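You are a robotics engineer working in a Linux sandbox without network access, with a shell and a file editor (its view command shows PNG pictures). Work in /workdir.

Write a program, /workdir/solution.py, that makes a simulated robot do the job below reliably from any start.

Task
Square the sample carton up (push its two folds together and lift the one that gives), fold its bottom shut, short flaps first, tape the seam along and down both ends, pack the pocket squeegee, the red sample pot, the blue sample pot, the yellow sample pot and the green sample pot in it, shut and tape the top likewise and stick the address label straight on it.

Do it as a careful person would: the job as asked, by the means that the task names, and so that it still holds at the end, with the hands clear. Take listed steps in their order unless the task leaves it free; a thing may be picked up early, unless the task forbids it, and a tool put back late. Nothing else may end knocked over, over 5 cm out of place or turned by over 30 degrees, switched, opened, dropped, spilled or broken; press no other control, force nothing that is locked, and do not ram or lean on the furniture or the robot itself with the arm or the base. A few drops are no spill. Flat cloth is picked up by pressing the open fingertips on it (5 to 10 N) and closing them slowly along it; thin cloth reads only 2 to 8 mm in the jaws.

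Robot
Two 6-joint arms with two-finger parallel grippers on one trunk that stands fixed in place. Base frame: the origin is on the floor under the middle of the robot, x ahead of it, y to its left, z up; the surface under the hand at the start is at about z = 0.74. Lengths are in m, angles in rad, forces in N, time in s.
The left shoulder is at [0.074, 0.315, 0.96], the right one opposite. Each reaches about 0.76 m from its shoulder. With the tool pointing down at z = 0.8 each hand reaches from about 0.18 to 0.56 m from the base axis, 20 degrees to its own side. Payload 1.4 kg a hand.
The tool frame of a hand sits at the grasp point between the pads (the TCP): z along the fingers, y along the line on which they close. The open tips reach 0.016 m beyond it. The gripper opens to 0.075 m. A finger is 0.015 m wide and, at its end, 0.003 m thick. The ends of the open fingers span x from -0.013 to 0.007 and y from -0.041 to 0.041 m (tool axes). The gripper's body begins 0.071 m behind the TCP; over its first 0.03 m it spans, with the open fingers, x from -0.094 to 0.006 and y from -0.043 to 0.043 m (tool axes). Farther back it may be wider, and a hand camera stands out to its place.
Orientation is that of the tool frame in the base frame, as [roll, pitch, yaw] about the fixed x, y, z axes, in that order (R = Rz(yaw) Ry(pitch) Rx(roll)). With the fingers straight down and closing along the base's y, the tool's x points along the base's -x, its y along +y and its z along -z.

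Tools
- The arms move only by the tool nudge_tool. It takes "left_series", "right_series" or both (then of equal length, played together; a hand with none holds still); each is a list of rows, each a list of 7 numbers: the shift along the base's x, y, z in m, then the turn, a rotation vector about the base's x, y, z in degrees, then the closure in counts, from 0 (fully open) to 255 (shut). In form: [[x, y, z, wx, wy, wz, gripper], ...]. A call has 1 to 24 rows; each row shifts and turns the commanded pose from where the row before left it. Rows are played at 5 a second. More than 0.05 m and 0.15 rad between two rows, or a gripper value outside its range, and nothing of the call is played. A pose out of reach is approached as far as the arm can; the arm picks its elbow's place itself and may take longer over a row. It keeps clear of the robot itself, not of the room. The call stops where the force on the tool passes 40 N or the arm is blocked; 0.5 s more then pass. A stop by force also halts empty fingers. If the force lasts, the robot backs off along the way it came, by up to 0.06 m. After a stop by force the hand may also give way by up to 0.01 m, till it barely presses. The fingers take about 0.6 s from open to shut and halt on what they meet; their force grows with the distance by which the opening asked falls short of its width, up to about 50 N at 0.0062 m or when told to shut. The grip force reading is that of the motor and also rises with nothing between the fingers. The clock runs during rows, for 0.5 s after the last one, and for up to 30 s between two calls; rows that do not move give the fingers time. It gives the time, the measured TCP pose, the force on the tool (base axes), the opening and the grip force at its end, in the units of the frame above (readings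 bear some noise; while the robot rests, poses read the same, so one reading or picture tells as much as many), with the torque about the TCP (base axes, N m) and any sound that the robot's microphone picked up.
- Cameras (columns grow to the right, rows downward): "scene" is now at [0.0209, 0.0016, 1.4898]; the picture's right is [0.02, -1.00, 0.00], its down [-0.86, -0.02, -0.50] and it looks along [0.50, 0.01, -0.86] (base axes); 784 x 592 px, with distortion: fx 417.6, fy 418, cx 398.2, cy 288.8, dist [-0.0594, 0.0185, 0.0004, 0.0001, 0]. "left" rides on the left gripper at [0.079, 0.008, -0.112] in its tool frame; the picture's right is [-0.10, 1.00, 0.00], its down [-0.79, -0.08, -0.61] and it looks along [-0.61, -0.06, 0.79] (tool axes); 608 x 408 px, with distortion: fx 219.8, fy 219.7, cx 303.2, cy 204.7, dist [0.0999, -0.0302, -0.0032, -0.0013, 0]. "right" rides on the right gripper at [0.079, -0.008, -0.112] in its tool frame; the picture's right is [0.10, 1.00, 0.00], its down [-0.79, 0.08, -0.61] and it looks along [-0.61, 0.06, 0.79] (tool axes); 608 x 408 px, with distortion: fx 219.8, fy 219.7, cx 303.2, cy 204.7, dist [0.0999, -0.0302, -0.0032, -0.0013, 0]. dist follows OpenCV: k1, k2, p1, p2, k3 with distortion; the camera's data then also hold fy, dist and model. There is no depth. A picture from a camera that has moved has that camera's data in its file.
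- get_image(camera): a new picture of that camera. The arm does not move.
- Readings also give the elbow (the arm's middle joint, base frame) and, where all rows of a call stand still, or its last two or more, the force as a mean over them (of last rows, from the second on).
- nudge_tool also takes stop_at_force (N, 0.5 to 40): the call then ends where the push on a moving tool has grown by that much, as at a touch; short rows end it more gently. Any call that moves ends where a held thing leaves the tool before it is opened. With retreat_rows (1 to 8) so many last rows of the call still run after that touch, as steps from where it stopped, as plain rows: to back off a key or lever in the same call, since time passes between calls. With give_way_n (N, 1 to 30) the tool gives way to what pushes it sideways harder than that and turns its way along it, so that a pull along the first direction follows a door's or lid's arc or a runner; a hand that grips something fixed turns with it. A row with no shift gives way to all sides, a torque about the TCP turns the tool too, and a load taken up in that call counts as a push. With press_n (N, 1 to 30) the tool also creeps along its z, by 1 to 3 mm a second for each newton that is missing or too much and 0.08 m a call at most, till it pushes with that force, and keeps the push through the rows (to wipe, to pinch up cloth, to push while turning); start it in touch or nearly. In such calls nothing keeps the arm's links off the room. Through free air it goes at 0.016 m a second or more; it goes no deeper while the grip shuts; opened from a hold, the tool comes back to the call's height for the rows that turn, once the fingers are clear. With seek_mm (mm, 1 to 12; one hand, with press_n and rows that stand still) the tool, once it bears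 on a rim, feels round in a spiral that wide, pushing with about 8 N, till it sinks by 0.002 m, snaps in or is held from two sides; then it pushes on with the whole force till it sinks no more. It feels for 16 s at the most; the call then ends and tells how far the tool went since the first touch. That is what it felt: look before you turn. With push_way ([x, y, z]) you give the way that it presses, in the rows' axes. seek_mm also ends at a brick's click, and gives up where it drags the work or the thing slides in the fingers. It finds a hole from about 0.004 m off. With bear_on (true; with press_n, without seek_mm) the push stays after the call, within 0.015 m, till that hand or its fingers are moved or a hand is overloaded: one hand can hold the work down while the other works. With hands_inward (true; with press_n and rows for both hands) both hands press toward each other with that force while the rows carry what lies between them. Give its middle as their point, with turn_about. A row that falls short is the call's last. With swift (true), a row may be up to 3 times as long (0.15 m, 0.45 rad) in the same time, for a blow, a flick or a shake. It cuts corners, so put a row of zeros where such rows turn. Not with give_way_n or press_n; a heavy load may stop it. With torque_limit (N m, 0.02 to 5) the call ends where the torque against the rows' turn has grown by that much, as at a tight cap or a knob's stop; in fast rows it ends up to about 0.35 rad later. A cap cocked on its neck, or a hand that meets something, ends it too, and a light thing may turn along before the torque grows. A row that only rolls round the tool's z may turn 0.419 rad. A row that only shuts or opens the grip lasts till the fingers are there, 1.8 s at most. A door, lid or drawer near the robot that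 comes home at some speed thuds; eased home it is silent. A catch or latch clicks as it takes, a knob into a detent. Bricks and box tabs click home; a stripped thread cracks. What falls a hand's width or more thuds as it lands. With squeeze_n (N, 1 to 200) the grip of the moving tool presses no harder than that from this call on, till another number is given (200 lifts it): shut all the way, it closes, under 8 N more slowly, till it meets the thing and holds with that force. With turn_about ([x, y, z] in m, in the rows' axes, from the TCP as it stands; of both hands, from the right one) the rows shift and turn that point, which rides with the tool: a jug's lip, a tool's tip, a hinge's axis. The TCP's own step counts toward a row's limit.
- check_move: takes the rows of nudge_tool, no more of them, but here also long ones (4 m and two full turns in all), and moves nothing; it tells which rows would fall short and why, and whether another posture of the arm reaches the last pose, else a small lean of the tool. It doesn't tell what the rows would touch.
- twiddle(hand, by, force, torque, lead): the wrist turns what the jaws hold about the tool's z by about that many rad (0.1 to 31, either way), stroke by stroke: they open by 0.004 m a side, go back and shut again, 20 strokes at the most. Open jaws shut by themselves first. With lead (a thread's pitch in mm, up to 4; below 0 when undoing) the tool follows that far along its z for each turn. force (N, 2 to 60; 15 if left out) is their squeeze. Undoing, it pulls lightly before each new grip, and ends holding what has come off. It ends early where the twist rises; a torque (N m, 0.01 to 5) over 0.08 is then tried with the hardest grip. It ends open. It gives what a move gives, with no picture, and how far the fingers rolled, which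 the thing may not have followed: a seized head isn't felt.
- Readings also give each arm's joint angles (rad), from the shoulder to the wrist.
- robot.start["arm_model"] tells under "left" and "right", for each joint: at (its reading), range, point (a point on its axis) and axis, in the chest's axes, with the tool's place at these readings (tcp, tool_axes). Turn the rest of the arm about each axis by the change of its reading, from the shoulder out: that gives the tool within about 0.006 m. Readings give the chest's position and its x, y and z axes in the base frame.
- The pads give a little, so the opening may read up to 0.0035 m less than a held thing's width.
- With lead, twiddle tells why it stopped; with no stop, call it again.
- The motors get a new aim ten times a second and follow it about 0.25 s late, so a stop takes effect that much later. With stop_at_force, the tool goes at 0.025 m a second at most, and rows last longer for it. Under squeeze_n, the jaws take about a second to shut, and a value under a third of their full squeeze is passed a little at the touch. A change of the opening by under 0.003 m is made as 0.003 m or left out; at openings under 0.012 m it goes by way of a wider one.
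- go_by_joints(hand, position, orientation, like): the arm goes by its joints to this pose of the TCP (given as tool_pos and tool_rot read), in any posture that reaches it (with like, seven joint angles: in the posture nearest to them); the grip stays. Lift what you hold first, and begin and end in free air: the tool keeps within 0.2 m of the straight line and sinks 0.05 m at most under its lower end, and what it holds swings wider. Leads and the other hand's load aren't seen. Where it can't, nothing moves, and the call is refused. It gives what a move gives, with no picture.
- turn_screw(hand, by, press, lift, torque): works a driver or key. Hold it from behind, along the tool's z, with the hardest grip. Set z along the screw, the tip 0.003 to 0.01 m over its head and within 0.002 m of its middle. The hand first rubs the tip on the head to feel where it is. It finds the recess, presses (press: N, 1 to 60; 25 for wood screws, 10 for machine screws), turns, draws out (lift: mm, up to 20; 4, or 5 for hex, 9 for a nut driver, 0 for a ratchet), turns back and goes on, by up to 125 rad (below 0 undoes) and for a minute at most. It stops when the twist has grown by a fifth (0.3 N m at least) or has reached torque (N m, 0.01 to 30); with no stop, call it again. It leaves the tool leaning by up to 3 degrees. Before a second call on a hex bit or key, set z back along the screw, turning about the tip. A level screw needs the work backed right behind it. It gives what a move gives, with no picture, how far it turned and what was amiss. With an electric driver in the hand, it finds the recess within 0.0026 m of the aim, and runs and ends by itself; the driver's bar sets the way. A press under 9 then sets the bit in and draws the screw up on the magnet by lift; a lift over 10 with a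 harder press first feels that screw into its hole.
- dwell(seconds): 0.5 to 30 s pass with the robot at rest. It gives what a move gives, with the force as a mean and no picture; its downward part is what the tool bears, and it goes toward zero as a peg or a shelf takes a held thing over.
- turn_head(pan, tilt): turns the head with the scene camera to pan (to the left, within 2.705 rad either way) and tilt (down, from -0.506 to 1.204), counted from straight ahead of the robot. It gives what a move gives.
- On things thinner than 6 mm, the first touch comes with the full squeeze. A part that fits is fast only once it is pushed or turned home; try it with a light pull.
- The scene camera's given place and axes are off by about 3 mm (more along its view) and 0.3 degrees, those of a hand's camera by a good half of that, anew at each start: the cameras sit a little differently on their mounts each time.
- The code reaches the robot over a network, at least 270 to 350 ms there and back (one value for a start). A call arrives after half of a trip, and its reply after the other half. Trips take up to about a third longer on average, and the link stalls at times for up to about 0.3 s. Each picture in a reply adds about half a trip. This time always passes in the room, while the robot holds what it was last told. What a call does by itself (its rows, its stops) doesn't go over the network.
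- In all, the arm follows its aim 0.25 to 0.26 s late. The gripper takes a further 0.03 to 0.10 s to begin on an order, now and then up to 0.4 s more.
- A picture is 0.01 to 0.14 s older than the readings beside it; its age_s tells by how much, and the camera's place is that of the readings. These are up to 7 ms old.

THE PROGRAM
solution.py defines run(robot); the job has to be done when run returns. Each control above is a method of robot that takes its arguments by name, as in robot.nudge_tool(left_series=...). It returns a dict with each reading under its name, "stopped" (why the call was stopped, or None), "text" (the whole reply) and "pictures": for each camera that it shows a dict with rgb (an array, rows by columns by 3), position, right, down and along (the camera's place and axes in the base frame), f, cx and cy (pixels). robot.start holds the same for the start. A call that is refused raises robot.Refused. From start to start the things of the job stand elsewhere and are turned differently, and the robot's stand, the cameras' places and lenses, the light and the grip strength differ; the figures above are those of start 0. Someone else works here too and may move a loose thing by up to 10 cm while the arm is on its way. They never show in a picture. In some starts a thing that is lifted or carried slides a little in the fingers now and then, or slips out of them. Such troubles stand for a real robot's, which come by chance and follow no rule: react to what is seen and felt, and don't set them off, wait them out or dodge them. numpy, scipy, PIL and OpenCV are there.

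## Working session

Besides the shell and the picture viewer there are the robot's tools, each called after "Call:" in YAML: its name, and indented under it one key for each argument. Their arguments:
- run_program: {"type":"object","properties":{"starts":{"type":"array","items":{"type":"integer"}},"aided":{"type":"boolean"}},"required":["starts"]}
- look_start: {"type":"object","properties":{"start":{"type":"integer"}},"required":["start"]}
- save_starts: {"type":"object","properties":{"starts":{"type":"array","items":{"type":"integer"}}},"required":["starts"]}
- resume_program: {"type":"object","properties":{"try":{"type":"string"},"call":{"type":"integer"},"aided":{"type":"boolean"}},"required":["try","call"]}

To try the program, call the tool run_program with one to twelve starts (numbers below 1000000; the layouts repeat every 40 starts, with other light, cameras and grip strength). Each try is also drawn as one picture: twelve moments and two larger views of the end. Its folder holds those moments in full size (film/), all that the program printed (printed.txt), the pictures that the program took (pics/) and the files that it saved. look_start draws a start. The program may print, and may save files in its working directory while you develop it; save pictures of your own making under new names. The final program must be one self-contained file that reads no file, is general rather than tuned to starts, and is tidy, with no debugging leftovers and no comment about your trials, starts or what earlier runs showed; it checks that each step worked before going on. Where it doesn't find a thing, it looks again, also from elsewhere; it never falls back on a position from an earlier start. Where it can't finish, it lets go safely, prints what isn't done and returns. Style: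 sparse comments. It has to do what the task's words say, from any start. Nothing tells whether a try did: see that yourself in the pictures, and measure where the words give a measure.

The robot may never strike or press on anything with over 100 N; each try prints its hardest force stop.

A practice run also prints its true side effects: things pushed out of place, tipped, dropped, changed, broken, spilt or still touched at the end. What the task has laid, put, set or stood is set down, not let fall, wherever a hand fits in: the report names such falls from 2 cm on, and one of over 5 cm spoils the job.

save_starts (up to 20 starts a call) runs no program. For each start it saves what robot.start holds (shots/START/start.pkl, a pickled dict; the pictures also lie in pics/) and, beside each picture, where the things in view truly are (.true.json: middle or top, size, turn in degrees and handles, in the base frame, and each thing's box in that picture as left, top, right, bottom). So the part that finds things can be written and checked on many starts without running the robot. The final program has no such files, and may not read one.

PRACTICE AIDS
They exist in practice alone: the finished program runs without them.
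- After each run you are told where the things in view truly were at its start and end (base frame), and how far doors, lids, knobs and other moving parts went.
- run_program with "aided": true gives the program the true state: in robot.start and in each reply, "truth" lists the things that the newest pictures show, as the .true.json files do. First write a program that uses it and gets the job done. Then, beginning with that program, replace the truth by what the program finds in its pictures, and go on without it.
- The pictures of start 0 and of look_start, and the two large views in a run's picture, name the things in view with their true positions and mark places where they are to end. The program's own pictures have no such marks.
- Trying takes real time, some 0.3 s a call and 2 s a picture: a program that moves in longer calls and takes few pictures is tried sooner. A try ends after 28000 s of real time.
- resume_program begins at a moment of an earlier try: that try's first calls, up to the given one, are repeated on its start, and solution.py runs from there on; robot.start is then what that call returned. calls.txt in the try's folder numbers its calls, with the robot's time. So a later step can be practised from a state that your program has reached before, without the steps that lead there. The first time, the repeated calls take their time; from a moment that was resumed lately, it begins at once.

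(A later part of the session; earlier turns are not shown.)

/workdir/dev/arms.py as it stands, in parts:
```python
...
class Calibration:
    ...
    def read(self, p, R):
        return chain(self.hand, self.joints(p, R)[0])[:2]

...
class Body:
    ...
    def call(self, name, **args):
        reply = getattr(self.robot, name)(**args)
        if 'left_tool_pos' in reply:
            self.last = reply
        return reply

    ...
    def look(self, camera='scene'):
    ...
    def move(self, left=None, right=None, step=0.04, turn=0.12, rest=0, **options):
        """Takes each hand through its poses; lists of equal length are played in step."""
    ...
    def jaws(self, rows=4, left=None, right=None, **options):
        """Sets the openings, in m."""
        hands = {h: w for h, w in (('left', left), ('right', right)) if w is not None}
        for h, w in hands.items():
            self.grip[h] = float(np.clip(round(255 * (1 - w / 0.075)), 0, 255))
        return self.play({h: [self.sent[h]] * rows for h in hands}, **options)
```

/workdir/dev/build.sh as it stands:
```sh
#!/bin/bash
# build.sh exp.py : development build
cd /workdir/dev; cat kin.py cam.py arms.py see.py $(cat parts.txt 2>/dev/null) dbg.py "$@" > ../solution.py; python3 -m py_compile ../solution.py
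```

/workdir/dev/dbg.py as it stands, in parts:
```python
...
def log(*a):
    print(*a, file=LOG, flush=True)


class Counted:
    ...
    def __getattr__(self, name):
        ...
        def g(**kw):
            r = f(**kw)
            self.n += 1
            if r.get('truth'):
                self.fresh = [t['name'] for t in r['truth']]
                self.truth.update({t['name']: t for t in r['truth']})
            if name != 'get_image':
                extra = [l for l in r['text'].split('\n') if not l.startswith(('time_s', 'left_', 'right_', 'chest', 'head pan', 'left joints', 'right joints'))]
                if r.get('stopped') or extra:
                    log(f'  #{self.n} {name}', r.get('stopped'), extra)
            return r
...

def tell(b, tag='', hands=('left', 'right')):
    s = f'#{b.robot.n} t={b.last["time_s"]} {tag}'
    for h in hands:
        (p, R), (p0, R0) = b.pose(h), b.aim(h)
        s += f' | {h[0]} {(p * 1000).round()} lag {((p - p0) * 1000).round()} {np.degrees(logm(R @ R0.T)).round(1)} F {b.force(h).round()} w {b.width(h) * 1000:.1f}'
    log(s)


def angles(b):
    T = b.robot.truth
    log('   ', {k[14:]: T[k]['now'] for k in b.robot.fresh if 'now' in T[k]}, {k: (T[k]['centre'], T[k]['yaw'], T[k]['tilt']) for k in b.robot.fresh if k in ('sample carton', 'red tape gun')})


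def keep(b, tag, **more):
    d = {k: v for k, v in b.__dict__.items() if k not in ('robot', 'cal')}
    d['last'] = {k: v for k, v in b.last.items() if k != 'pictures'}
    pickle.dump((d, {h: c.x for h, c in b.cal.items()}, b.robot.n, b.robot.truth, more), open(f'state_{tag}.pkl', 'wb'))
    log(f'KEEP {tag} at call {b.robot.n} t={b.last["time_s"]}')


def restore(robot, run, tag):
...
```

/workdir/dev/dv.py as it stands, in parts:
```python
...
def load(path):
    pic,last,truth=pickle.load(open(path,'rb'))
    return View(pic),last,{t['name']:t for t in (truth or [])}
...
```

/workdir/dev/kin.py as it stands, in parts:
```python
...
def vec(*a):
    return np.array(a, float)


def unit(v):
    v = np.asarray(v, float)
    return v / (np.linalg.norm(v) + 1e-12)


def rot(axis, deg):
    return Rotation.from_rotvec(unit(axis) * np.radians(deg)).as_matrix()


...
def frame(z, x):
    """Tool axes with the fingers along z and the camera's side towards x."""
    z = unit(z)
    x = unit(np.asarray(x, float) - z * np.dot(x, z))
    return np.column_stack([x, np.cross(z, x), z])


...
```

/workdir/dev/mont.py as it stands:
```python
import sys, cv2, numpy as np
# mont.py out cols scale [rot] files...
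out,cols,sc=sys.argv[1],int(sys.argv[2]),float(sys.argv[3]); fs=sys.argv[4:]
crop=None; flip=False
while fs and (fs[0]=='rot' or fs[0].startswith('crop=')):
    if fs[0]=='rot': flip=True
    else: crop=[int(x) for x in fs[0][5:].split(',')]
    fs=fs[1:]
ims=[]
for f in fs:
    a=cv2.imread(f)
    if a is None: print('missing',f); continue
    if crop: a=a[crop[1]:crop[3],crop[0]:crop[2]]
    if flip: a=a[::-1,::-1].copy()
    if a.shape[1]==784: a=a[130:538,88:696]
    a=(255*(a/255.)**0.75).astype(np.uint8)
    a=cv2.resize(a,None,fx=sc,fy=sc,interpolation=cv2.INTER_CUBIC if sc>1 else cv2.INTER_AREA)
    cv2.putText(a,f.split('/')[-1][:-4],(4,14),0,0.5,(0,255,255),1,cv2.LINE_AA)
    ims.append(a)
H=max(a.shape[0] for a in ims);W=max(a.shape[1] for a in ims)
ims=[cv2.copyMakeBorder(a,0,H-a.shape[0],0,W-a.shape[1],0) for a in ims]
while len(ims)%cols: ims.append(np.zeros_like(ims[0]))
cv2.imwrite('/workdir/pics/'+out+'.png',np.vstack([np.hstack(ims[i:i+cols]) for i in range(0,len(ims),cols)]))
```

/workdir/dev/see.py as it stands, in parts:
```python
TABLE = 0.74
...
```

```bash
cd /workdir; cat runs/012_start16/log.txt | cut -c1-260; python3 dev/mont.py a 3 0.8 runs/012_start16/v/*_right.jpg $(ls runs/012_start16/v/*_scene.jpg)
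```

```text
#34 t=83.0 press | l [267. 520. 988.] lag [-1.  0. -2.] [-0.1  0.4 -0.4] F [-0. -0.  0.] w 75.0 | r [414. -89. 767.] lag [ 2.  1. 16.] [ 0.3 -0.3  0.2] F [-1. -1.  6.] w 75.0
#35 t=85.3 slid | l [267. 520. 988.] lag [-1.  0. -2.] [-0.1  0.4 -0.4] F [ 0. -0. -1.] w 75.0 | r [358. -84. 770.] lag [41. 11. 19.] [ 2.1 -8.3  0.3] F [6. 2. 8.] w 74.8
#36 t=87.2 slid | l [267. 520. 988.] lag [-1.  0. -2.] [-0.1  0.4 -0.4] F [-0. -0. -1.] w 75.0 | r [325. -87. 770.] lag [48. 18. 19.] [ 3.8 -9.9  0.1] F [5. 0. 9.] w 74.8
#37 t=88.4 slid | l [267. 520. 988.] lag [-1.  0. -2.] [-0.1  0.4 -0.4] F [ 0. -0. -1.] w 75.0 | r [321. -89. 771.] lag [51. 23. 20.] [  4.6 -10.8   0.2] F [ 4.  2. 10.] w 74.7
#38 t=89.5 slid | l [267. 520. 988.] lag [-1.  0. -2.] [-0.1  0.4 -0.4] F [-0. -0. -1.] w 75.0 | r [318. -91. 771.] lag [51. 26. 20.] [  5.  -11.1   0.1] F [5. 3. 9.] w 74.7
    {'back wall': 178.0, 'back bottom flap': 0.0, 'back top flap': 0.0} {'red tape gun': ([0.407, -0.555, 0.769], 7.0, 0)}
[ 0.3197 -0.0313 -1.6351]
KEEP slid at call 42 t=96.4
0.7690621951753571 0.8886876804444865 0.7250807278055302
#50 t=108.5 down | l [314.  91. 753.] lag [-0.  1.  2.] [0.1 0.4 0.1] F [-1.  2.  4.] w 0.0 | r [ 280. -301.  765.] lag [ 1. -1.  5.] [ 0.1  0.3 -0.1] F [-2.  0.  3.] w 29.8
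#51 t=110.5 under | l [316.  86. 753.] lag [2. 2. 3.] [-0.1 -0.3 -0.1] F [0. 1. 1.] w 0.0 | r [ 288. -282.  764.] lag [  7. -12.   4.] [-1.3 -0.6 -1.1] F [ 2. -8.  6.] w 29.8
    {'right wall': 2.0, 'left wall': 2.0, 'back wall': 178.0, 'right bottom flap': -0.0, 'left bottom flap': 0.0, 'right top flap': -0.0, 'left top flap': 0.0, 'back bottom flap': 0.0} {'sample carton': ([0.329, -0.03, 0.742], -94.0, 0)}
KEEP under at call 53 t=110.5
#54 t=113.2 th 20 | l [316.  87. 753.] lag [2. 2. 3.] [-0.1 -0.3 -0.1] F [ 1. -0.  2.] w 0.0 | r [ 289. -265.  798.] lag [  7. -11.  -7.] [-2.1 -1.6 -0.5] F [ 3. -5. -2.] w 30.0
    {'right wall': 2.0, 'left wall': 2.0, 'back wall': 178.0, 'right bottom flap': -0.0, 'left bottom flap': 0.0, 'right top flap': -0.0, 'back bottom flap': 0.0, 'left top flap': 0.0} {'sample carton': ([0.329, -0.025, 0.754], -94.0, 7)}
#56 t=115.6 th 45 | l [316.  86. 753.] lag [2. 2. 3.] [-0.1 -0.3 -0.1] F [0. 1. 2.] w 0.0 | r [ 288. -221.  842.] lag [ 3. -4. -3.] [-1.3 -0.5 -0.1] F [ 2. -3. -2.] w 29.8
    {'right wall': 2.0, 'back wall': 178.0, 'right bottom flap': -0.0, 'left wall': 2.0, 'back bottom flap': 0.0, 'right top flap': -0.0, 'left bottom flap': 0.0, 'left top flap': 0.0} {'sample carton': ([0.328, -0.021, 0.774], -93.0, 18)}
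#58 t=118.0 th 70 | l [316.  87. 753.] lag [2. 2. 3.] [-0.1 -0.3 -0.1] F [-0.  2.  2.] w 0.0 | r [ 289. -183.  873.] lag [  1. -11.  -1.] [-1.9  0.1 -1.1] F [ -0. -12.   4.] w 30.1
    {'right wall': 2.0, 'back wall': 178.0, 'right bottom flap': -0.0, 'left wall': 2.0, 'back bottom flap': 0.0, 'right top flap': -0.0, 'left bottom flap': 0.0, 'back top flap': 0.0} {'sample carton': ([0.328, -0.016, 0.787], -93.0, 26)}
  #60 nudge_tool stopped in row 4 (right hand): the force on the tool passed its limit at 41 N (the readings are from after the stop); the commanded pose is now the measured one ['stops so far: 1, the hardest at 41 N', 'stopped in row 4 (right hand): the force
#60 t=120.8 th 90 | l [317.  94. 753.] lag [3. 9. 3.] [0.9 0.2 1.1] F [0. 1. 1.] w 0.0 | r [ 298. -173.  885.] lag [0. 0. 0.] [0. 0. 0.] F [-1. -2.  0.] w 29.0
    {'right wall': 2.0, 'back wall': 178.0, 'right bottom flap': -0.0, 'left wall': 2.0, 'back bottom flap': 0.0, 'right top flap': -0.0, 'back top flap': 0.0, 'left bottom flap': 0.0} {'sample carton': ([0.329, -0.006, 0.792], -92.0, 29)}
KEEP square at call 61 t=120.8
  #62 nudge_tool None ['stops so far: 1, the hardest at 41 N']
#62 t=124.4 back | l [318.  99. 754.] lag [ 4. 15.  3.] [1.5 0.3 1.4] F [1. 3. 2.] w 0.0 | r [ 286. -212.  845.] lag [ 1.  5. -1.] [ 0.5  0.  -0. ] F [-1.  1.  1.] w 28.6
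    {'right wall': 2.1, 'back wall': 177.9, 'right bottom flap': -0.0, 'left wall': 2.1, 'back bottom flap': 0.0, 'right top flap': -0.0, 'left bottom flap': 0.0, 'back top flap': 0.0} {'sample carton': ([0.328, -0.015, 0.775], -93.0, 19)}
```

View /workdir/pics/a.png

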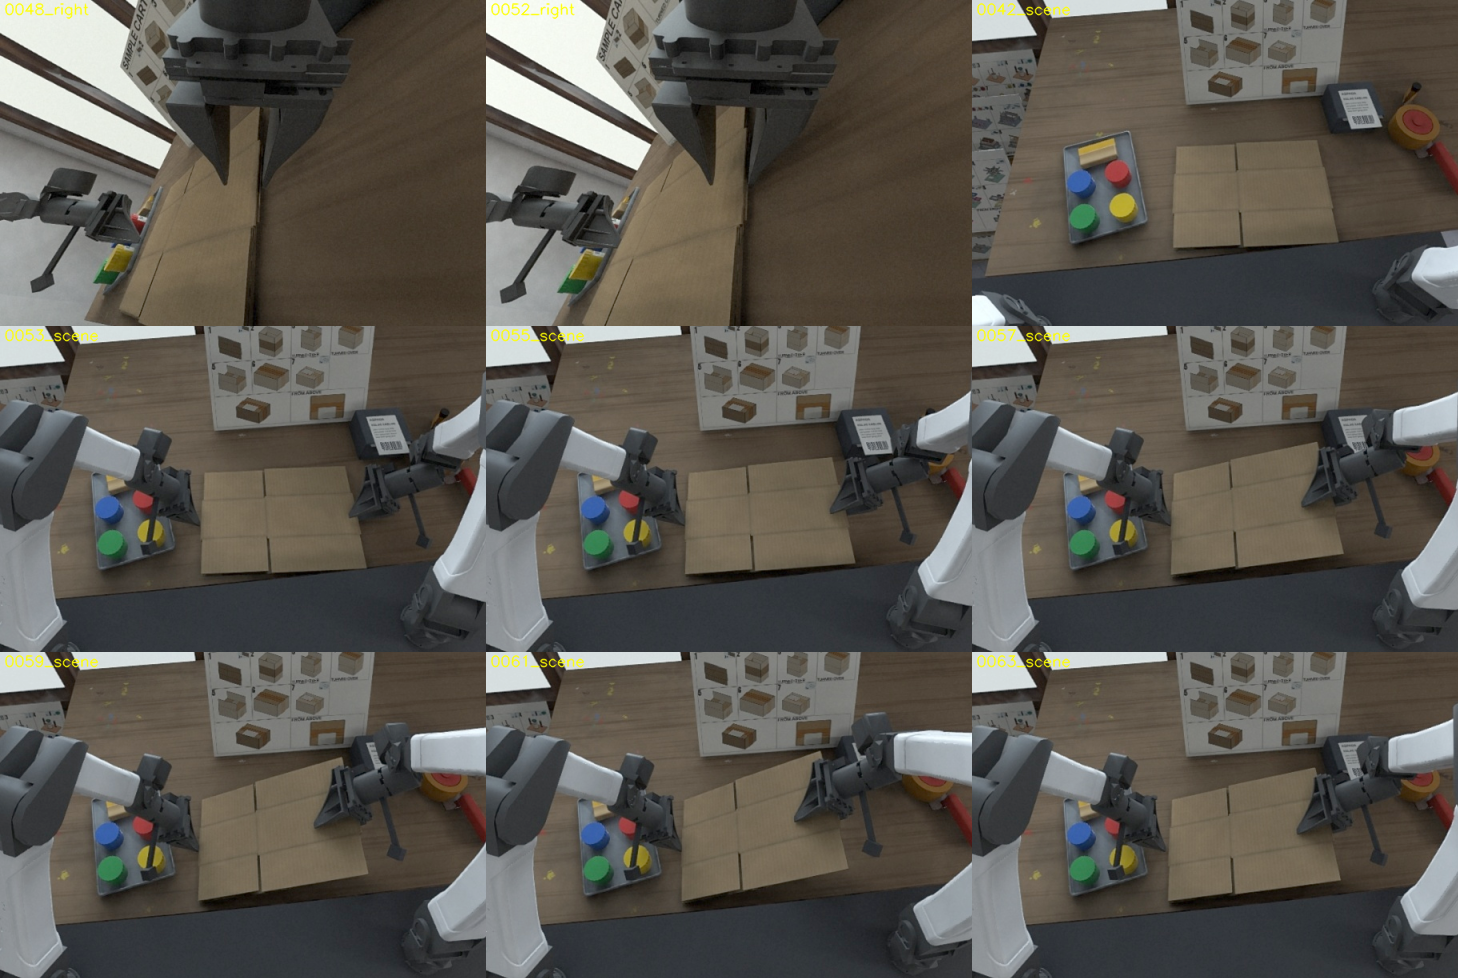

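```bash
cd /workdir/dev
python3 - <<'EOF'
s=open('dbg.py').read()
s=s.replace("""def tell(b, tag='', hands=('left', 'right')):
""","""RAW = []


def tell(b, tag='', hands=('left', 'right')):
    RAW.append((b.robot.n, tag, dict(b.sent), {k: v for k, v in b.last.items() if k not in ('pictures', 'truth', 'text')}))
    pickle.dump(RAW, open('raw.pkl', 'wb'))
""")
s=s.replace("""    log('   ', {k[14:]: T[k]['now'] for k in b.robot.fresh if 'now' in T[k]}, {k: (T[k]['centre'], T[k]['yaw'], T[k]['tilt']) for k in b.robot.fresh if k in ('sample carton', 'red tape gun')})""",
"""    log('   ', ' '.join(''.join(w[0] for w in k[14:].split()).replace('f', 'F', 1 if 'front' in k else 0).rstrip('f') + f"={T[k]['now']:g}" for k in sorted(b.robot.fresh) if 'now' in T[k]),
        *[(k[-6:], T[k]['centre'], T[k]['yaw'], T[k]['tilt']) for k in b.robot.fresh if k in ('sample carton', 'red tape gun')])""")
s=s.replace("log(f'  #{self.n} {name}', r.get('stopped'), extra)","log(f'  #{self.n} {name}', [e[:160] for e in extra if not e.startswith('stops so far')] or '')")
open('dbg.py','w').write(s)
EOF
cat > e8.py <<'EOF'


def run(robot):
    b, m = restore(robot, '012_start16', 'under')
    o, C = vec(0.329, -0.03, TABLE), rot(Z, -94)
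    U, V = C[:, 0], C[:, 1]
    at = lambda u, v, w: o + C @ vec(u, v, w)
    def right(u, w, el, gap, v=-0.01):
        el = np.radians(el)
        RR = frame(-np.cos(el) * U - np.sin(el) * Z, -V)
        low = np.sign(-RR[2, 1])
        return at(u, v, w) - RR @ vec(-0.003, low * (gap / 2 + 0.003), 0.016), RR
    b.move(right=right(0.235, 0.03, 40, 0.03), step=0.01)
    b.grip['right'] = 0.0
    b.move(right=right(0.225, 0.04, 40, 0.075), step=0.005)
    tell(b, 'up'); b.look(); angles(b)
    # fold at the palm, carton tilted 20 degrees
    def pose(L, tilt, el):
        t, e = np.radians(tilt), np.radians(el)
        f = vec(-0.105 + L * np.cos(t), L * np.sin(t)) - 0.087 * vec(np.cos(e), np.sin(e))
        return right(f[0], f[1], el, 0.075)
    for L in (0.37, 0.355, 0.345, 0.335, 0.325, 0.315, 0.305):
        ok = b.move(right=pose(L, 20, 35), step=0.006, rest=2)
        tell(b, f'L {L}'); b.look(); angles(b)
        if not ok: break
    b.look('right'); b.look('left')
EOF
./build.sh e8.py
```

```text
(no output)
```

Call:
resume_program:
  try: "012_start16"
  call: 53
  aided: true

```text
start 16: the program ran to its end; ended at 135 s after 19 calls; force stops 0; side effects: parcel is still touched; parcel right is still touched; parcel back is still touched; parcel left is still touched; picture: runs/013_start16/film.png
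truly, at the start (base frame, m): sample carton middle [0.407, -0.03, 0.742], turned -85.0 degrees; pocket squeegee middle [0.456, 0.258, 0.755], turned 105.0 degrees; sample carton inside top [0.363, -0.034, 0.818], turned -85.0 degrees; red sample pot middle [0.387, 0.2, 0.765], turned 90.0 degrees; blue sample pot middle [0.37, 0.285, 0.765], turned 99.0 degrees; yellow sample pot middle [0.304, 0.183, 0.765], turned 108.0 degrees; green sample pot middle [0.287, 0.268, 0.765], turned 117.0 degrees; address label middle [0.483, -0.394, 0.815], turned -91.0 degrees; sample carton front bottom flap middle [0.319, -0.038, 0.742], turned to 0.0 degrees (shut 90.0, open 0.0); sample carton left bottom flap middle [0.32, -0.007, 0.748], turned to 0.0 degrees (shut 90.0, open 0.0); sample carton back bottom flap middle [0.331, -0.187, 0.751], turned to 0.0 degrees (shut 90.0, open 0.0); goods tray middle [0.379, 0.243, 0.746], turned 102.0 degrees; sample carton left wall middle [0.405, 0.0, 0.748], turned to 2.0 degrees (shut 90.0, open 0.0); sample carton back wall middle [0.419, -0.18, 0.751], turned to 178.0 degrees (shut 90.0, open 0.0); sample carton left top flap middle [0.49, 0.006, 0.748], turned to 0.0 degrees (shut 90.0, open 0.0); sample carton front top flap middle [0.496, -0.023, 0.742], turned to 0.0 degrees (shut 90.0, open 0.0)
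truly, at the end (base frame, m): sample carton middle [0.338, -0.017, 0.742], turned -92.0 degrees; pocket squeegee middle [0.456, 0.258, 0.755], turned 105.0 degrees; sample carton inside top [0.293, -0.016, 0.819], turned -92.0 degrees; red sample pot middle [0.387, 0.2, 0.765], turned 90.0 degrees; blue sample pot middle [0.37, 0.285, 0.765], turned 99.0 degrees; yellow sample pot middle [0.304, 0.183, 0.765], turned 108.0 degrees; green sample pot middle [0.287, 0.268, 0.765], turned 117.0 degrees; address label middle [0.483, -0.394, 0.815], turned -91.0 degrees; sample carton right wall middle [0.333, -0.181, 0.79], turned to 39.5 degrees (shut 90.0, open 0.0); sample carton back wall middle [0.335, -0.133, 0.841], turned to 140.5 degrees (shut 90.0, open 0.0); sample carton left wall middle [0.339, 0.031, 0.793], turned to 39.5 degrees (shut 90.0, open 0.0); sample carton right bottom flap middle [0.248, -0.178, 0.79], turned to -0.0 degrees (shut 90.0, open 0.0); sample carton back bottom flap middle [0.246, -0.13, 0.842], turned to 0.0 degrees (shut 90.0, open 0.0); sample carton back top flap middle [0.423, -0.135, 0.841], turned to 0.0 degrees (shut 90.0, open 0.0); sample carton left bottom flap middle [0.255, 0.034, 0.793], turned to 0.0 degrees (shut 90.0, open 0.0); sample carton left top flap middle [0.424, 0.029, 0.793], turned to 0.0 degrees (shut 90.0, open 0.0)
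truly, parts that move: sample carton front bottom flap turns from 90 (shut) to 0 (open) degrees: 0 at the start, 0 to 0 on the way, 0 at the end; sample carton left bottom flap turns from 90 (shut) to 0 (open) degrees: 0 at the start, 0 to 0 on the way, 0 at the end; sample carton back bottom flap turns from 90 (shut) to 0 (open) degrees: 0 at the start, 0 to 0 on the way, 0 at the end; sample carton left wall turns from 90 (shut) to 0 (open) degrees: 2 at the start, 2 to 39.6 on the way, 39.5 at the end; sample carton back wall turns from 90 (shut) to 0 (open) degrees: 178 at the start, 140.5 to 178 on the way, 140.5 at the end; sample carton left top flap turns from 90 (shut) to 0 (open) degrees: 0 at the start, 0 to 0 on the way, 0 at the end; sample carton front top flap turns from 90 (shut) to 0 (open) degrees: 0 at the start, 0 to 0.3 on the way, 0.3 at the end; sample carton back top flap turns from 90 (shut) to 0 (open) degrees: 0 at the start, 0 to 0 on the way, 0 at the end
```

```bash
cd /workdir; cat runs/013_start16/log.txt | cut -c1-230; python3 dev/mont.py a 3 0.9 $(ls runs/013_start16/v/*.jpg | tail -3)
```

```text
#55 t=115.7 up | l [316.  86. 753.] lag [2. 1. 3.] [-0.1 -0.3 -0.1] F [-1. -0.  2.] w 0.0 | r [ 303. -247.  816.] lag [ 2. -7. -5.] [-1.6 -0.6  0.2] F [ 1. -2. -1.] w 75.0
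    bb=0 bt=0 bw=178 Fb=0 Ft=0 lb=0 lt=0 lw=2
#57 t=119.7 L 0.37 | l [316.  86. 753.] lag [2. 1. 3.] [-0.1 -0.3 -0.1] F [-0.  1.  2.] w 0.0 | r [ 306. -192.  855.] lag [ 1. -2. -4.] [-0.7  0.3 -0.2] F [ 1. -1. -2.] w 75.0
    bb=0 bt=0 bw=178 Fb=0 Ft=0 lb=0 lt=0 lw=2
#59 t=122.1 L 0.355 | l [316.  87. 753.] lag [2. 2. 3.] [-0.1 -0.2  0.1] F [-0.  2.  3.] w 0.0 | r [ 311. -190.  848.] lag [  5. -14.  -6.] [-3.1 -0.2 -1.3] F [  1. -10.   2.] w 75.0
    bb=0 bt=0 bw=178 Fb=0 Ft=0 lb=0 lt=0 lw=2
#61 t=124.2 L 0.345 | l [316.  88. 753.] lag [2. 3. 3.] [0.2 0.1 0.6] F [1. 3. 3.] w 0.0 | r [ 315. -190.  838.] lag [  9. -23. -12.] [-5.9 -1.1 -2.2] F [  0. -14.   4.] w 75.0
    bb=0 bt=0 bw=178 Fb=0 Ft=0 lb=0 lt=0 lw=2
#63 t=126.4 L 0.335 | l [316.  89. 753.] lag [2. 4. 2.] [0.4 0.4 1. ] F [1. 5. 4.] w 0.0 | r [ 321. -189.  832.] lag [ 14. -32. -15.] [-8.2 -2.5 -2.9] F [  0. -18.   4.] w 75.0
    bb=0 bt=0 bw=178 Fb=0 Ft=0 lb=0 lt=0 lw=2
#65 t=128.6 L 0.325 | l [317.  92. 753.] lag [2. 7. 3.] [0.9 0.5 1.2] F [1. 5. 4.] w 0.0 | r [ 320. -169.  833.] lag [ 12. -21. -10.] [-6.7 -2.5 -1.6] F [ -0. -11.   3.] w 75.0
    bb=0 bt=0 bw=143.3 Fb=0 lb=0 lt=0 lw=36.7 rb=-0 ('carton', [0.339, -0.019, 0.746], -91.0, 2)
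#67 t=130.8 L 0.315 | l [317.  92. 753.] lag [3. 7. 3.] [0.9 0.5 1.1] F [1. 6. 5.] w 0.0 | r [ 318. -167.  826.] lag [ 10. -29. -14.] [-7.3 -2.2 -2.1] F [ -2. -18.   6.] w 75.1
    bb=0 bt=0 bw=140.5 Fb=0 Ft=0.1 lb=0 lt=0 lw=39.5 rb=-0 ('carton', [0.338, -0.019, 0.742], -92.0, 0)
#69 t=133.1 L 0.305 | l [317.  94. 753.] lag [3. 9. 2.] [1.  0.3 1. ] F [0. 7. 7.] w 0.0 | r [ 317. -165.  826.] lag [  8. -36. -11.] [-7.  -1.8 -2.5] F [ -2. -27.  11.] w 75.1
    bb=0 bt=0 bw=140.5 Fb=0 lb=0 lt=0 lw=39.5 rb=-0 ('carton', [0.338, -0.017, 0.742], -92.0, 0)
```

View /workdir/pics/a.png

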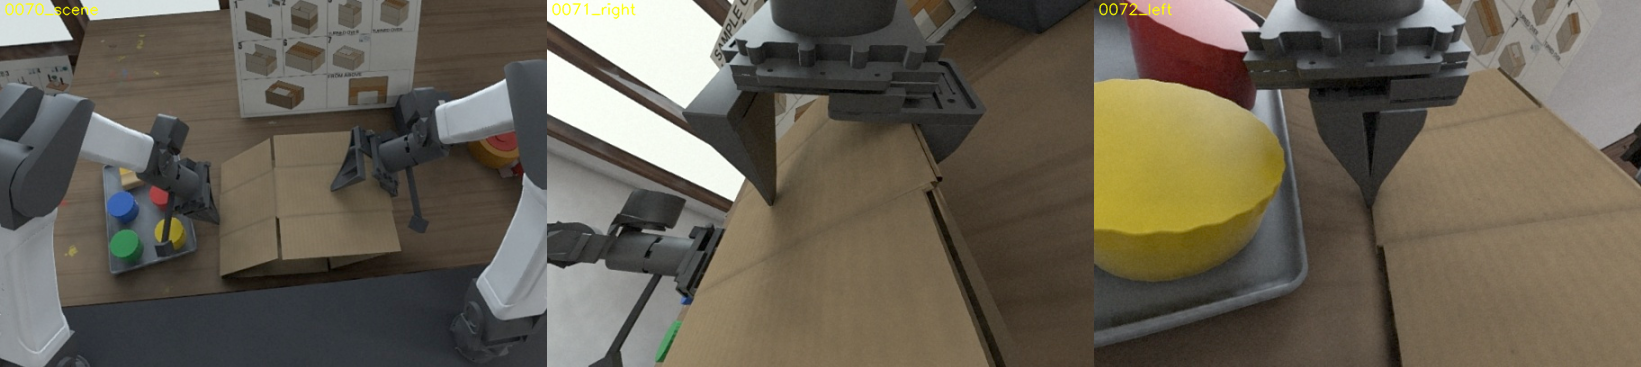

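```bash
cd /workdir/dev
cat > e9.py <<'EOF'


def run(robot):
    b, m = restore(robot, '012_start16', 'under')
    b.robot.n = 65; b.last = robot.start; b.grip['right'] = 0.0
    b.sent = [r for r in pickle.load(open('/workdir/runs/013_start16/raw.pkl', 'rb')) if r[0] == 65][0][2]
    o, C = vec(0.338, -0.019, TABLE), rot(Z, -92)
    U, V = C[:, 0], C[:, 1]
    at = lambda u, v, w: o + C @ vec(u, v, w)
    def right(u, w, el=35, gap=0.075, v=-0.01):
        el = np.radians(el)
        RR = frame(-np.cos(el) * U - np.sin(el) * Z, -V)
        low = np.sign(-RR[2, 1])
        return at(u, v, w) - RR @ vec(-0.003, low * (gap / 2 + 0.003), 0.016), RR
    def tip(th, r=0.125):
        t = np.radians(th)
        return right(0.105 + r * np.cos(t), 0.002 + r * np.sin(t))
    b.move(right=tip(33), step=0.01)
    tell(b, 'out'); b.look(); angles(b)
    for top in (70, 90, 105, 120):
        b.move(right=[tip(a) for a in range(max(40, top - 30), top + 1, 5)], step=0.015)
        tell(b, f'th {top}'); b.look(); angles(b)
        b.move(right=[tip(a) for a in range(top, top - 36, -5)], step=0.015)
        b.look(); angles(b)
        keep(b, f'sq{top}')
    b.call('dwell', seconds=20); b.look(); angles(b)
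EOF
./build.sh e9.py
```

```text
(no output)
```

Call:
resume_program:
  try: "013_start16"
  call: 65
  aided: true

```text
start 16: the program ran to its end; ended at 177 s after 20 calls; force stops 2, the hardest at 50 N; side effects: parcel right is still touched; parcel back is still touched; parcel left is still touched; picture: runs/014_start16/film.png
truly, at the start (base frame, m): sample carton middle [0.407, -0.03, 0.742], turned -85.0 degrees; pocket squeegee middle [0.456, 0.258, 0.755], turned 105.0 degrees; sample carton inside top [0.363, -0.034, 0.818], turned -85.0 degrees; red sample pot middle [0.387, 0.2, 0.765], turned 90.0 degrees; blue sample pot middle [0.37, 0.285, 0.765], turned 99.0 degrees; yellow sample pot middle [0.304, 0.183, 0.765], turned 108.0 degrees; green sample pot middle [0.287, 0.268, 0.765], turned 117.0 degrees; address label middle [0.483, -0.394, 0.815], turned -91.0 degrees; sample carton front bottom flap middle [0.319, -0.038, 0.742], turned to 0.0 degrees (shut 90.0, open 0.0); sample carton left bottom flap middle [0.32, -0.007, 0.748], turned to 0.0 degrees (shut 90.0, open 0.0); sample carton back bottom flap middle [0.331, -0.187, 0.751], turned to 0.0 degrees (shut 90.0, open 0.0); goods tray middle [0.379, 0.243, 0.746], turned 102.0 degrees; sample carton left wall middle [0.405, 0.0, 0.748], turned to 2.0 degrees (shut 90.0, open 0.0); sample carton back wall middle [0.419, -0.18, 0.751], turned to 178.0 degrees (shut 90.0, open 0.0); sample carton left top flap middle [0.49, 0.006, 0.748], turned to 0.0 degrees (shut 90.0, open 0.0); sample carton front top flap middle [0.496, -0.023, 0.742], turned to 0.0 degrees (shut 90.0, open 0.0)
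truly, at the end (base frame, m): sample carton middle [0.342, 0.007, 0.764], turned -92.0 degrees; pocket squeegee middle [0.456, 0.258, 0.755], turned 105.0 degrees; sample carton inside top [0.298, 0.026, 0.839], turned -92.0 degrees; red sample pot middle [0.387, 0.2, 0.765], turned 90.0 degrees; blue sample pot middle [0.37, 0.285, 0.765], turned 99.0 degrees; yellow sample pot middle [0.304, 0.183, 0.765], turned 108.0 degrees; green sample pot middle [0.287, 0.268, 0.765], turned 117.0 degrees; address label middle [0.483, -0.394, 0.815], turned -91.0 degrees; sample carton right wall middle [0.336, -0.152, 0.838], turned to 29.7 degrees (shut 90.0, open 0.0); sample carton back wall middle [0.338, -0.103, 0.869], turned to 150.3 degrees (shut 90.0, open 0.0); sample carton left wall middle [0.344, 0.056, 0.795], turned to 29.7 degrees (shut 90.0, open 0.0); sample carton right bottom flap middle [0.251, -0.148, 0.837], turned to -0.0 degrees (shut 90.0, open 0.0); sample carton back bottom flap middle [0.249, -0.1, 0.869], turned to 0.0 degrees (shut 90.0, open 0.0); sample carton back top flap middle [0.427, -0.106, 0.869], turned to 0.0 degrees (shut 90.0, open 0.0); sample carton left bottom flap middle [0.259, 0.059, 0.795], turned to 0.0 degrees (shut 90.0, open 0.0); sample carton left top flap middle [0.429, 0.053, 0.795], turned to 0.0 degrees (shut 90.0, open 0.0)
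truly, parts that move: sample carton front bottom flap turns from 90 (shut) to 0 (open) degrees: 0 at the start, 0 to 0 on the way, 0 at the end; sample carton left bottom flap turns from 90 (shut) to 0 (open) degrees: 0 at the start, 0 to 0 on the way, 0 at the end; sample carton back bottom flap turns from 90 (shut) to 0 (open) degrees: 0 at the start, 0 to 0 on the way, 0 at the end; sample carton left wall turns from 90 (shut) to 0 (open) degrees: 2 at the start, 2 to 41.9 on the way, 29.7 at the end; sample carton back wall turns from 90 (shut) to 0 (open) degrees: 178 at the start, 138.1 to 178 on the way, 150.3 at the end; sample carton left top flap turns from 90 (shut) to 0 (open) degrees: 0 at the start, 0 to 0 on the way, 0 at the end; sample carton front top flap turns from 90 (shut) to 0 (open) degrees: 0 at the start, 0 to 0 on the way, 0 at the end; sample carton right wall turns from 90 (shut) to 0 (open) degrees: 2 at the start, 2 to 41.9 on the way, 29.7 at the end
```

```bash
cd /workdir; cat runs/014_start16/log.txt | cut -c1-230; python3 dev/mont.py a 4 0.65 $(ls runs/014_start16/v/*.jpg | tail -8)
```

```text
#66 t=131.1 out | l [317.  92. 753.] lag [2. 7. 3.] [0.8 0.5 1.1] F [0. 5. 4.] w 0.0 | r [ 318. -218.  850.] lag [-0.  0. -2.] [-0.7 -0.2  0.1] F [-2.  0.  0.] w 75.0
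    bb=0 bt=0 bw=160.9 lb=0 lw=19.1 rb=-0 rt=-0 rw=19.1 ('carton', [0.34, -0.025, 0.756], -91.0, 8)
#68 t=134.1 th 70 | l [317.  92. 753.] lag [2. 7. 3.] [0.8 0.5 1.1] F [0. 4. 4.] w 0.0 | r [ 322. -159.  898.] lag [ 2. -3. -4.] [-1.  -0.1 -0.4] F [ 2. -4. -1.] w 75.0
    bb=0 bt=0 bw=161.3 lb=0 lw=18.7 rb=-0 rt=-0 rw=18.7 ('carton', [0.341, -0.013, 0.778], -90.0, 20)
    bb=0 bt=0 bw=163.1 lb=0 lw=16.9 rb=-0 rt=-0 rw=16.9 ('carton', [0.34, -0.026, 0.759], -91.0, 10)
KEEP sq70 at call 71 t=137.0
#72 t=140.4 th 90 | l [317.  92. 753.] lag [2. 7. 3.] [0.9 0.5 1.2] F [1. 4. 5.] w 0.0 | r [ 323. -149.  887.] lag [  1. -36. -22.] [-10.5   1.6  -3.8] F [  2. -17.   3.] w 75.0
    bb=0 bt=0 bw=146.1 lb=0 lw=34 rb=-0 rt=-0 rw=34 ('carton', [0.34, -0.016, 0.769], -91.0, 15)
    bb=0 bt=0 bw=162.9 lb=0 lw=17.1 rb=-0 rt=-0 rw=17.1 ('carton', [0.34, -0.019, 0.77], -91.0, 16)
KEEP sq90 at call 75 t=143.4
#76 t=146.6 th 105 | l [317.  94. 753.] lag [3. 9. 2.] [0.9 0.5 1.1] F [1. 7. 7.] w 0.0 | r [ 323. -142.  876.] lag [ -0. -61. -29.] [-14.6   2.3  -5.1] F [ -1. -33.  12.] w 75.1
    bb=0 bt=0 bw=138.1 lb=0 lw=41.9 rb=-0 rt=-0 rw=41.9 ('carton', [0.34, -0.016, 0.762], -91.0, 11)
    bb=0 bt=0 bw=159.1 lb=0 lw=20.9 rb=-0 rt=-0 rw=20.9 ('carton', [0.34, -0.012, 0.776], -91.0, 19)
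KEEP sq105 at call 79 t=149.6
  #80 nudge_tool ['stopped in row 8 (right hand): the force on the tool passed its limit at 50 N (the readings are from after the stop); the commanded pose is now the measured one']
#80 t=152.4 th 120 | l [318.  98. 754.] lag [ 3. 13.  3.] [1.5 0.3 1.1] F [1. 2. 4.] w 0.0 | r [ 317. -151.  873.] lag [0. 0. 0.] [0. 0. 0.] F [-3. -4.  0.] w 75.0
    bb=0 bt=0 bw=146.2 lb=0 lw=33.8 rb=-0 rt=-0 rw=33.8 ('carton', [0.339, -0.012, 0.765], -92.0, 13)
  #82 nudge_tool ['stopped in row 6 (right hand): the force on the tool passed its limit at 46 N (the readings are from after the stop); the commanded pose is now the measured one']
    bb=0 bt=0 bw=151.3 lb=0 lw=28.7 rb=-0 rt=-0 rw=28.7 ('carton', [0.341, 0.008, 0.765], -93.0, 13)
KEEP sq120 at call 83 t=155.0
  #84 dwell 
    bb=0 bt=0 bw=150.3 lb=0 lw=29.7 rb=-0 rt=-0 rw=29.7 ('carton', [0.342, 0.007, 0.764], -92.0, 12)
```

View /workdir/pics/a.png

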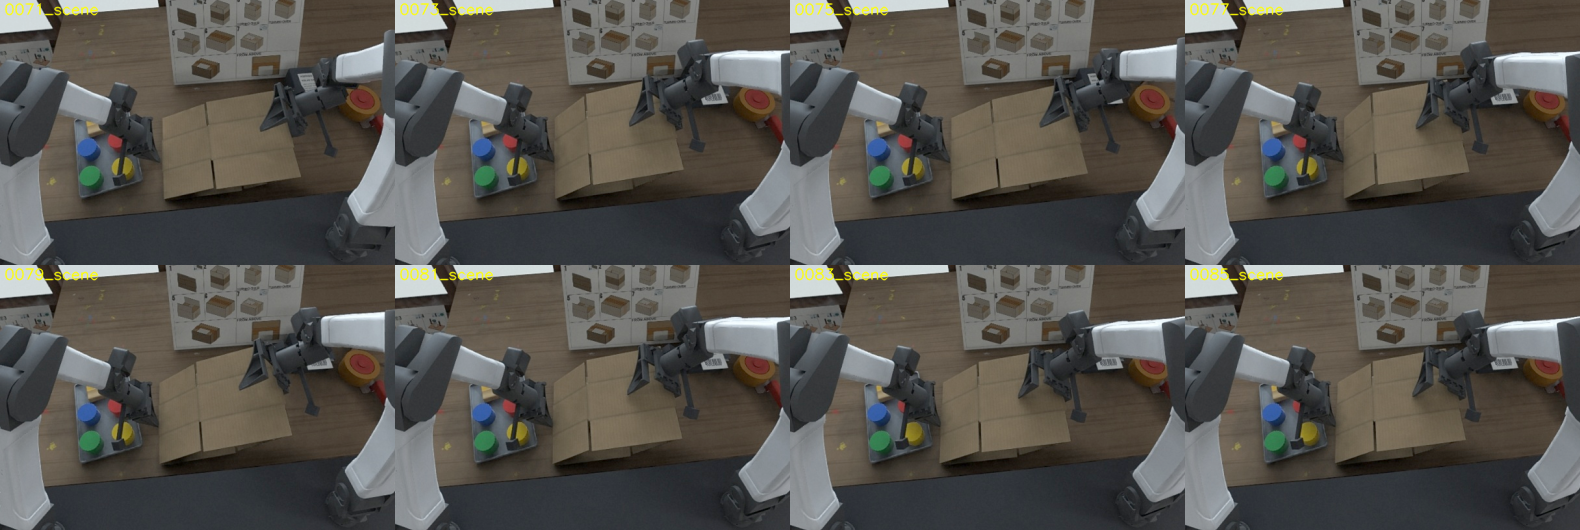

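```bash
cd /workdir/dev
cat >> dbg.py <<'EOF'


def resume_raw(robot, run, tag, raw_run, n, **grip):
    b, m = restore(robot, run, tag)
    b.robot.n = n
    b.last = robot.start
    b.sent = [r for r in pickle.load(open(f'/workdir/runs/{raw_run}/raw.pkl', 'rb')) if r[0] <= n][-1][2]
    b.grip.update(grip)
    return b, m


def carton_truth(b):
    """Front wall's frame from the newest picture."""
    T = b.robot.truth
    c = T['sample carton inside'] if 'sample carton inside' in b.robot.fresh else None
    if 'sample carton' in b.robot.fresh:
        c = T['sample carton']
        return vec(*c['centre'][:2], TABLE), rot(Z, c['yaw'])
    C = rot(Z, c['yaw'])
    return vec(*c['top'][:2], TABLE) + 0.0445 * C[:, 1], C
EOF
cat > e9.py <<'EOF'


def run(robot):
    b, m = resume_raw(robot, '012_start16', 'under', '013_start16', 65, right=0.0)
    o, C = vec(0.338, -0.019, TABLE), rot(Z, -92)
    U, V = C[:, 0], C[:, 1]
    at = lambda u, v, w: o + C @ vec(u, v, w)
    p, R = b.pose('right')
    b.move(right=[(p + 0.03 * U - 0.02 * Z, R), (p + 0.1 * U - 0.035 * Z, R), (p + 0.11 * U + 0.0 * Z, R)], step=0.012)
    def left(u, w, tilt):
        RL = frame(np.sin(np.radians(tilt)) * U - np.cos(np.radians(tilt)) * Z, -V)
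        return at(u, -0.01, w) - RL @ vec(-0.003, 0, 0.016), RL
    b.move(right=(at(0.33, -0.01, 0.14), frame(-Z, -V)))
    b.move(left=left(-0.105, 0.002, 32)); b.move(left=left(-0.04, 0.002, 32), step=0.01)
    b.look(); angles(b)
    o, C = carton_truth(b); U, V = C[:, 0], C[:, 1]
    b.move(left=[left(-0.112, 0.004, 48), left(-0.108, -0.004, 48)], step=0.01)
    b.jaws(right=0, rows=1)
    RR = frame(-Z, -V)
    def fold(th, deep=0.0):
        t = np.radians(th)
        f = at(0.105 + 0.152 * np.cos(t), -0.025, 0.004 + 0.152 * np.sin(t))
        d = unit(at(-0.105, -0.025, 0) - f)
        return f + deep * d - 0.014 * Z + 0.014 * U, RR
    b.move(right=fold(17, -0.03)); b.move(right=fold(17, -0.01))
    tell(b, 'ready'); b.look(); angles(b)
    keep(b, 'ready', o=o, C=C)
    last = 20
    for top in (40, 65, 90, 105, 120):
        ok = b.move(right=[fold(a, 0.02) for a in range(last, top + 1, 5)], step=0.01)
        last = top
        tell(b, f'th {top}'); b.look(); angles(b)
        if not ok: return
    b.move(right=[fold(a, -0.01) for a in range(120, 59, -5)], step=0.015)
    b.look(); angles(b)
    keep(b, 'sq', o=o, C=C)
    b.call('dwell', seconds=10); b.look(); angles(b)
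EOF
./build.sh e9.py
```

```text
(no output)
```

Call:
resume_program:
  try: "013_start16"
  call: 65
  aided: true

```text
start 16: the program ran to its end; ended at 177 s after 24 calls; force stops 0; side effects: parcel left is still touched; picture: runs/015_start16/film.png
truly, at the start (base frame, m): sample carton middle [0.407, -0.03, 0.742], turned -85.0 degrees; pocket squeegee middle [0.456, 0.258, 0.755], turned 105.0 degrees; sample carton inside top [0.363, -0.034, 0.818], turned -85.0 degrees; red sample pot middle [0.387, 0.2, 0.765], turned 90.0 degrees; blue sample pot middle [0.37, 0.285, 0.765], turned 99.0 degrees; yellow sample pot middle [0.304, 0.183, 0.765], turned 108.0 degrees; green sample pot middle [0.287, 0.268, 0.765], turned 117.0 degrees; address label middle [0.483, -0.394, 0.815], turned -91.0 degrees; sample carton front bottom flap middle [0.319, -0.038, 0.742], turned to 0.0 degrees (shut 90.0, open 0.0); sample carton left bottom flap middle [0.32, -0.007, 0.748], turned to 0.0 degrees (shut 90.0, open 0.0); sample carton back bottom flap middle [0.331, -0.187, 0.751], turned to 0.0 degrees (shut 90.0, open 0.0); goods tray middle [0.379, 0.243, 0.746], turned 102.0 degrees; sample carton left wall middle [0.405, 0.0, 0.748], turned to 2.0 degrees (shut 90.0, open 0.0); sample carton back wall middle [0.419, -0.18, 0.751], turned to 178.0 degrees (shut 90.0, open 0.0); sample carton left top flap middle [0.49, 0.006, 0.748], turned to 0.0 degrees (shut 90.0, open 0.0); sample carton front top flap middle [0.496, -0.023, 0.742], turned to 0.0 degrees (shut 90.0, open 0.0)
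truly, at the end (base frame, m): sample carton middle [0.339, -0.071, 0.742], turned -91.0 degrees; pocket squeegee middle [0.456, 0.258, 0.755], turned 105.0 degrees; sample carton inside top [0.295, -0.071, 0.819], turned -91.0 degrees; red sample pot middle [0.387, 0.2, 0.765], turned 90.0 degrees; blue sample pot middle [0.37, 0.285, 0.765], turned 99.0 degrees; yellow sample pot middle [0.304, 0.183, 0.765], turned 108.0 degrees; green sample pot middle [0.287, 0.268, 0.765], turned 117.0 degrees; address label middle [0.483, -0.394, 0.815], turned -91.0 degrees; sample carton left wall middle [0.34, 0.004, 0.813], turned to 65.2 degrees (shut 90.0, open 0.0); sample carton right wall middle [0.338, -0.209, 0.811], turned to 65.2 degrees (shut 90.0, open 0.0); sample carton left top flap middle [0.425, 0.002, 0.813], turned to 1.4 degrees (shut 90.0, open 0.0); sample carton left bottom flap middle [0.255, 0.005, 0.813], turned to 0.0 degrees (shut 90.0, open 0.0); sample carton right bottom flap middle [0.253, -0.208, 0.811], turned to -0.0 degrees (shut 90.0, open 0.0); sample carton right top flap middle [0.423, -0.211, 0.811], turned to -0.0 degrees (shut 90.0, open 0.0); sample carton back wall middle [0.339, -0.134, 0.882], turned to 114.8 degrees (shut 90.0, open 0.0); sample carton front bottom flap middle [0.251, -0.07, 0.742], turned to 0.4 degrees (shut 90.0, open 0.0)
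truly, parts that move: sample carton front bottom flap turns from 90 (shut) to 0 (open) degrees: 0 at the start, 0 to 0.4 on the way, 0.4 at the end; sample carton left bottom flap turns from 90 (shut) to 0 (open) degrees: 0 at the start, 0 to 0 on the way, 0 at the end; sample carton back bottom flap turns from 90 (shut) to 0 (open) degrees: 0 at the start, 0 to 0 on the way, 0 at the end; sample carton left wall turns from 90 (shut) to 0 (open) degrees: 2 at the start, 2 to 124.7 on the way, 65.2 at the end; sample carton back wall turns from 90 (shut) to 0 (open) degrees: 178 at the start, 55.3 to 178 on the way, 114.8 at the end; sample carton left top flap turns from 90 (shut) to 0 (open) degrees: 0 at the start, 0 to 1.8 on the way, 1.4 at the end; sample carton front top flap turns from 90 (shut) to 0 (open) degrees: 0 at the start, 0 to 0.1 on the way, 0.1 at the end; sample carton right wall turns from 90 (shut) to 0 (open) degrees: 36.7 at the start, 9.1 to 124.7 on the way, 65.2 at the end
```

```bash
cd /workdir; cat runs/015_start16/log.txt | cut -c1-230; python3 dev/mont.py a 4 0.65 $(ls runs/015_start16/v/*.jpg | tail -8)
```

```text
    bw=170.9 Fb=0 Ft=0.1 lb=0 lt=0 lw=9.1 rb=-0 rw=9.1 ('carton', [0.338, -0.079, 0.742], -91.0, 0)
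#74 t=144.6 ready | l [329.  41. 751.] lag [ 1. -0.  4.] [-0.2 -0.3  0.1] F [-0.  1.  1.] w 0.0 | r [ 311. -353.  776.] lag [ 3. -0. -0.] [ 0.  -0.4 -0.2] F [ 3. -1. -1.] w 0.0
    bb=0 bw=170.9 Fb=0 lb=0 lt=0 lw=9.1 rb=-0 rw=9.1 ('carton', [0.338, -0.081, 0.742], -91.0, 0)
KEEP ready at call 75 t=144.6
#76 t=148.4 th 40 | l [328.  41. 751.] lag [ 1. -0.  4.] [-0.2 -0.3  0.1] F [-1.  1.  2.] w 0.0 | r [ 309. -314.  822.] lag [  0. -19.  -0.] [-4.4  0.  -0. ] F [ 1. -6.  0.] w 0.0
    bb=0 bw=152.1 Fb=0 lb=0 lt=0 lw=27.9 rb=-0 rw=27.9 ('carton', [0.339, -0.074, 0.742], -91.0, 0)
#78 t=152.0 th 65 | l [328.  41. 750.] lag [1. 0. 4.] [-0.2 -0.2  0.1] F [-1.  1.  4.] w 0.0 | r [ 309. -278.  864.] lag [ -1. -34.   5.] [-7.9  0.3  0.4] F [  1. -10.   6.] w 0.0
    bb=0 bw=131.2 Fb=0 lb=0 lt=0 lw=48.8 rb=-0 rw=48.8 ('carton', [0.338, -0.073, 0.742], -92.0, 0)
#80 t=155.6 th 90 | l [328.  41. 751.] lag [1. 0. 4.] [-0.2 -0.2  0.1] F [0. 2. 2.] w 0.0 | r [ 312. -199.  877.] lag [  0. -17.   7.] [-4.3 -0.3  0.2] F [ 0. -2.  3.] w 0.0
    bb=0 bw=89.7 Fb=0.4 lb=0 lt=0 lw=90.3 rb=-0 rw=90.3 ('carton', [0.338, -0.073, 0.743], -91.0, 1)
#82 t=158.3 th 105 | l [328.  41. 750.] lag [1. 0. 4.] [-0.2 -0.2  0.1] F [-1.  2.  2.] w 0.0 | r [ 312. -153.  865.] lag [ -0. -10.   1.] [-1.6 -0.1 -0. ] F [-1. -2.  2.] w 0.0
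    bb=0 bw=73.3 Fb=0.4 lb=0 lt=0 lw=106.8 rb=-0 rw=106.7 ('carton', [0.338, -0.074, 0.743], -91.0, 1)
#84 t=161.1 th 120 | l [330.  44. 750.] lag [3. 3. 4.] [-0.2 -0.1  0.5] F [0. 3. 2.] w 0.0 | r [ 309. -131.  852.] lag [ -3. -24.   4.] [-4.5  0.9  0.3] F [-2. -5.  5.] w 0.0
    bb=0 bw=55.3 Fb=0.4 lb=0 lt=1.8 lw=124.7 rb=-0 rw=124.7 ('carton', [0.335, -0.081, 0.747], -93.0, 3)
    bw=114.8 Fb=0.4 lb=0 lt=1.4 lw=65.2 rb=-0 rt=-0 rw=65.2 ('carton', [0.339, -0.071, 0.742], -91.0, 0)
KEEP sq at call 87 t=165.3
    bw=114.8 Fb=0.4 lb=0 lt=1.4 lw=65.2 rb=-0 rt=-0 rw=65.2 ('carton', [0.339, -0.071, 0.742], -91.0, 0)
```

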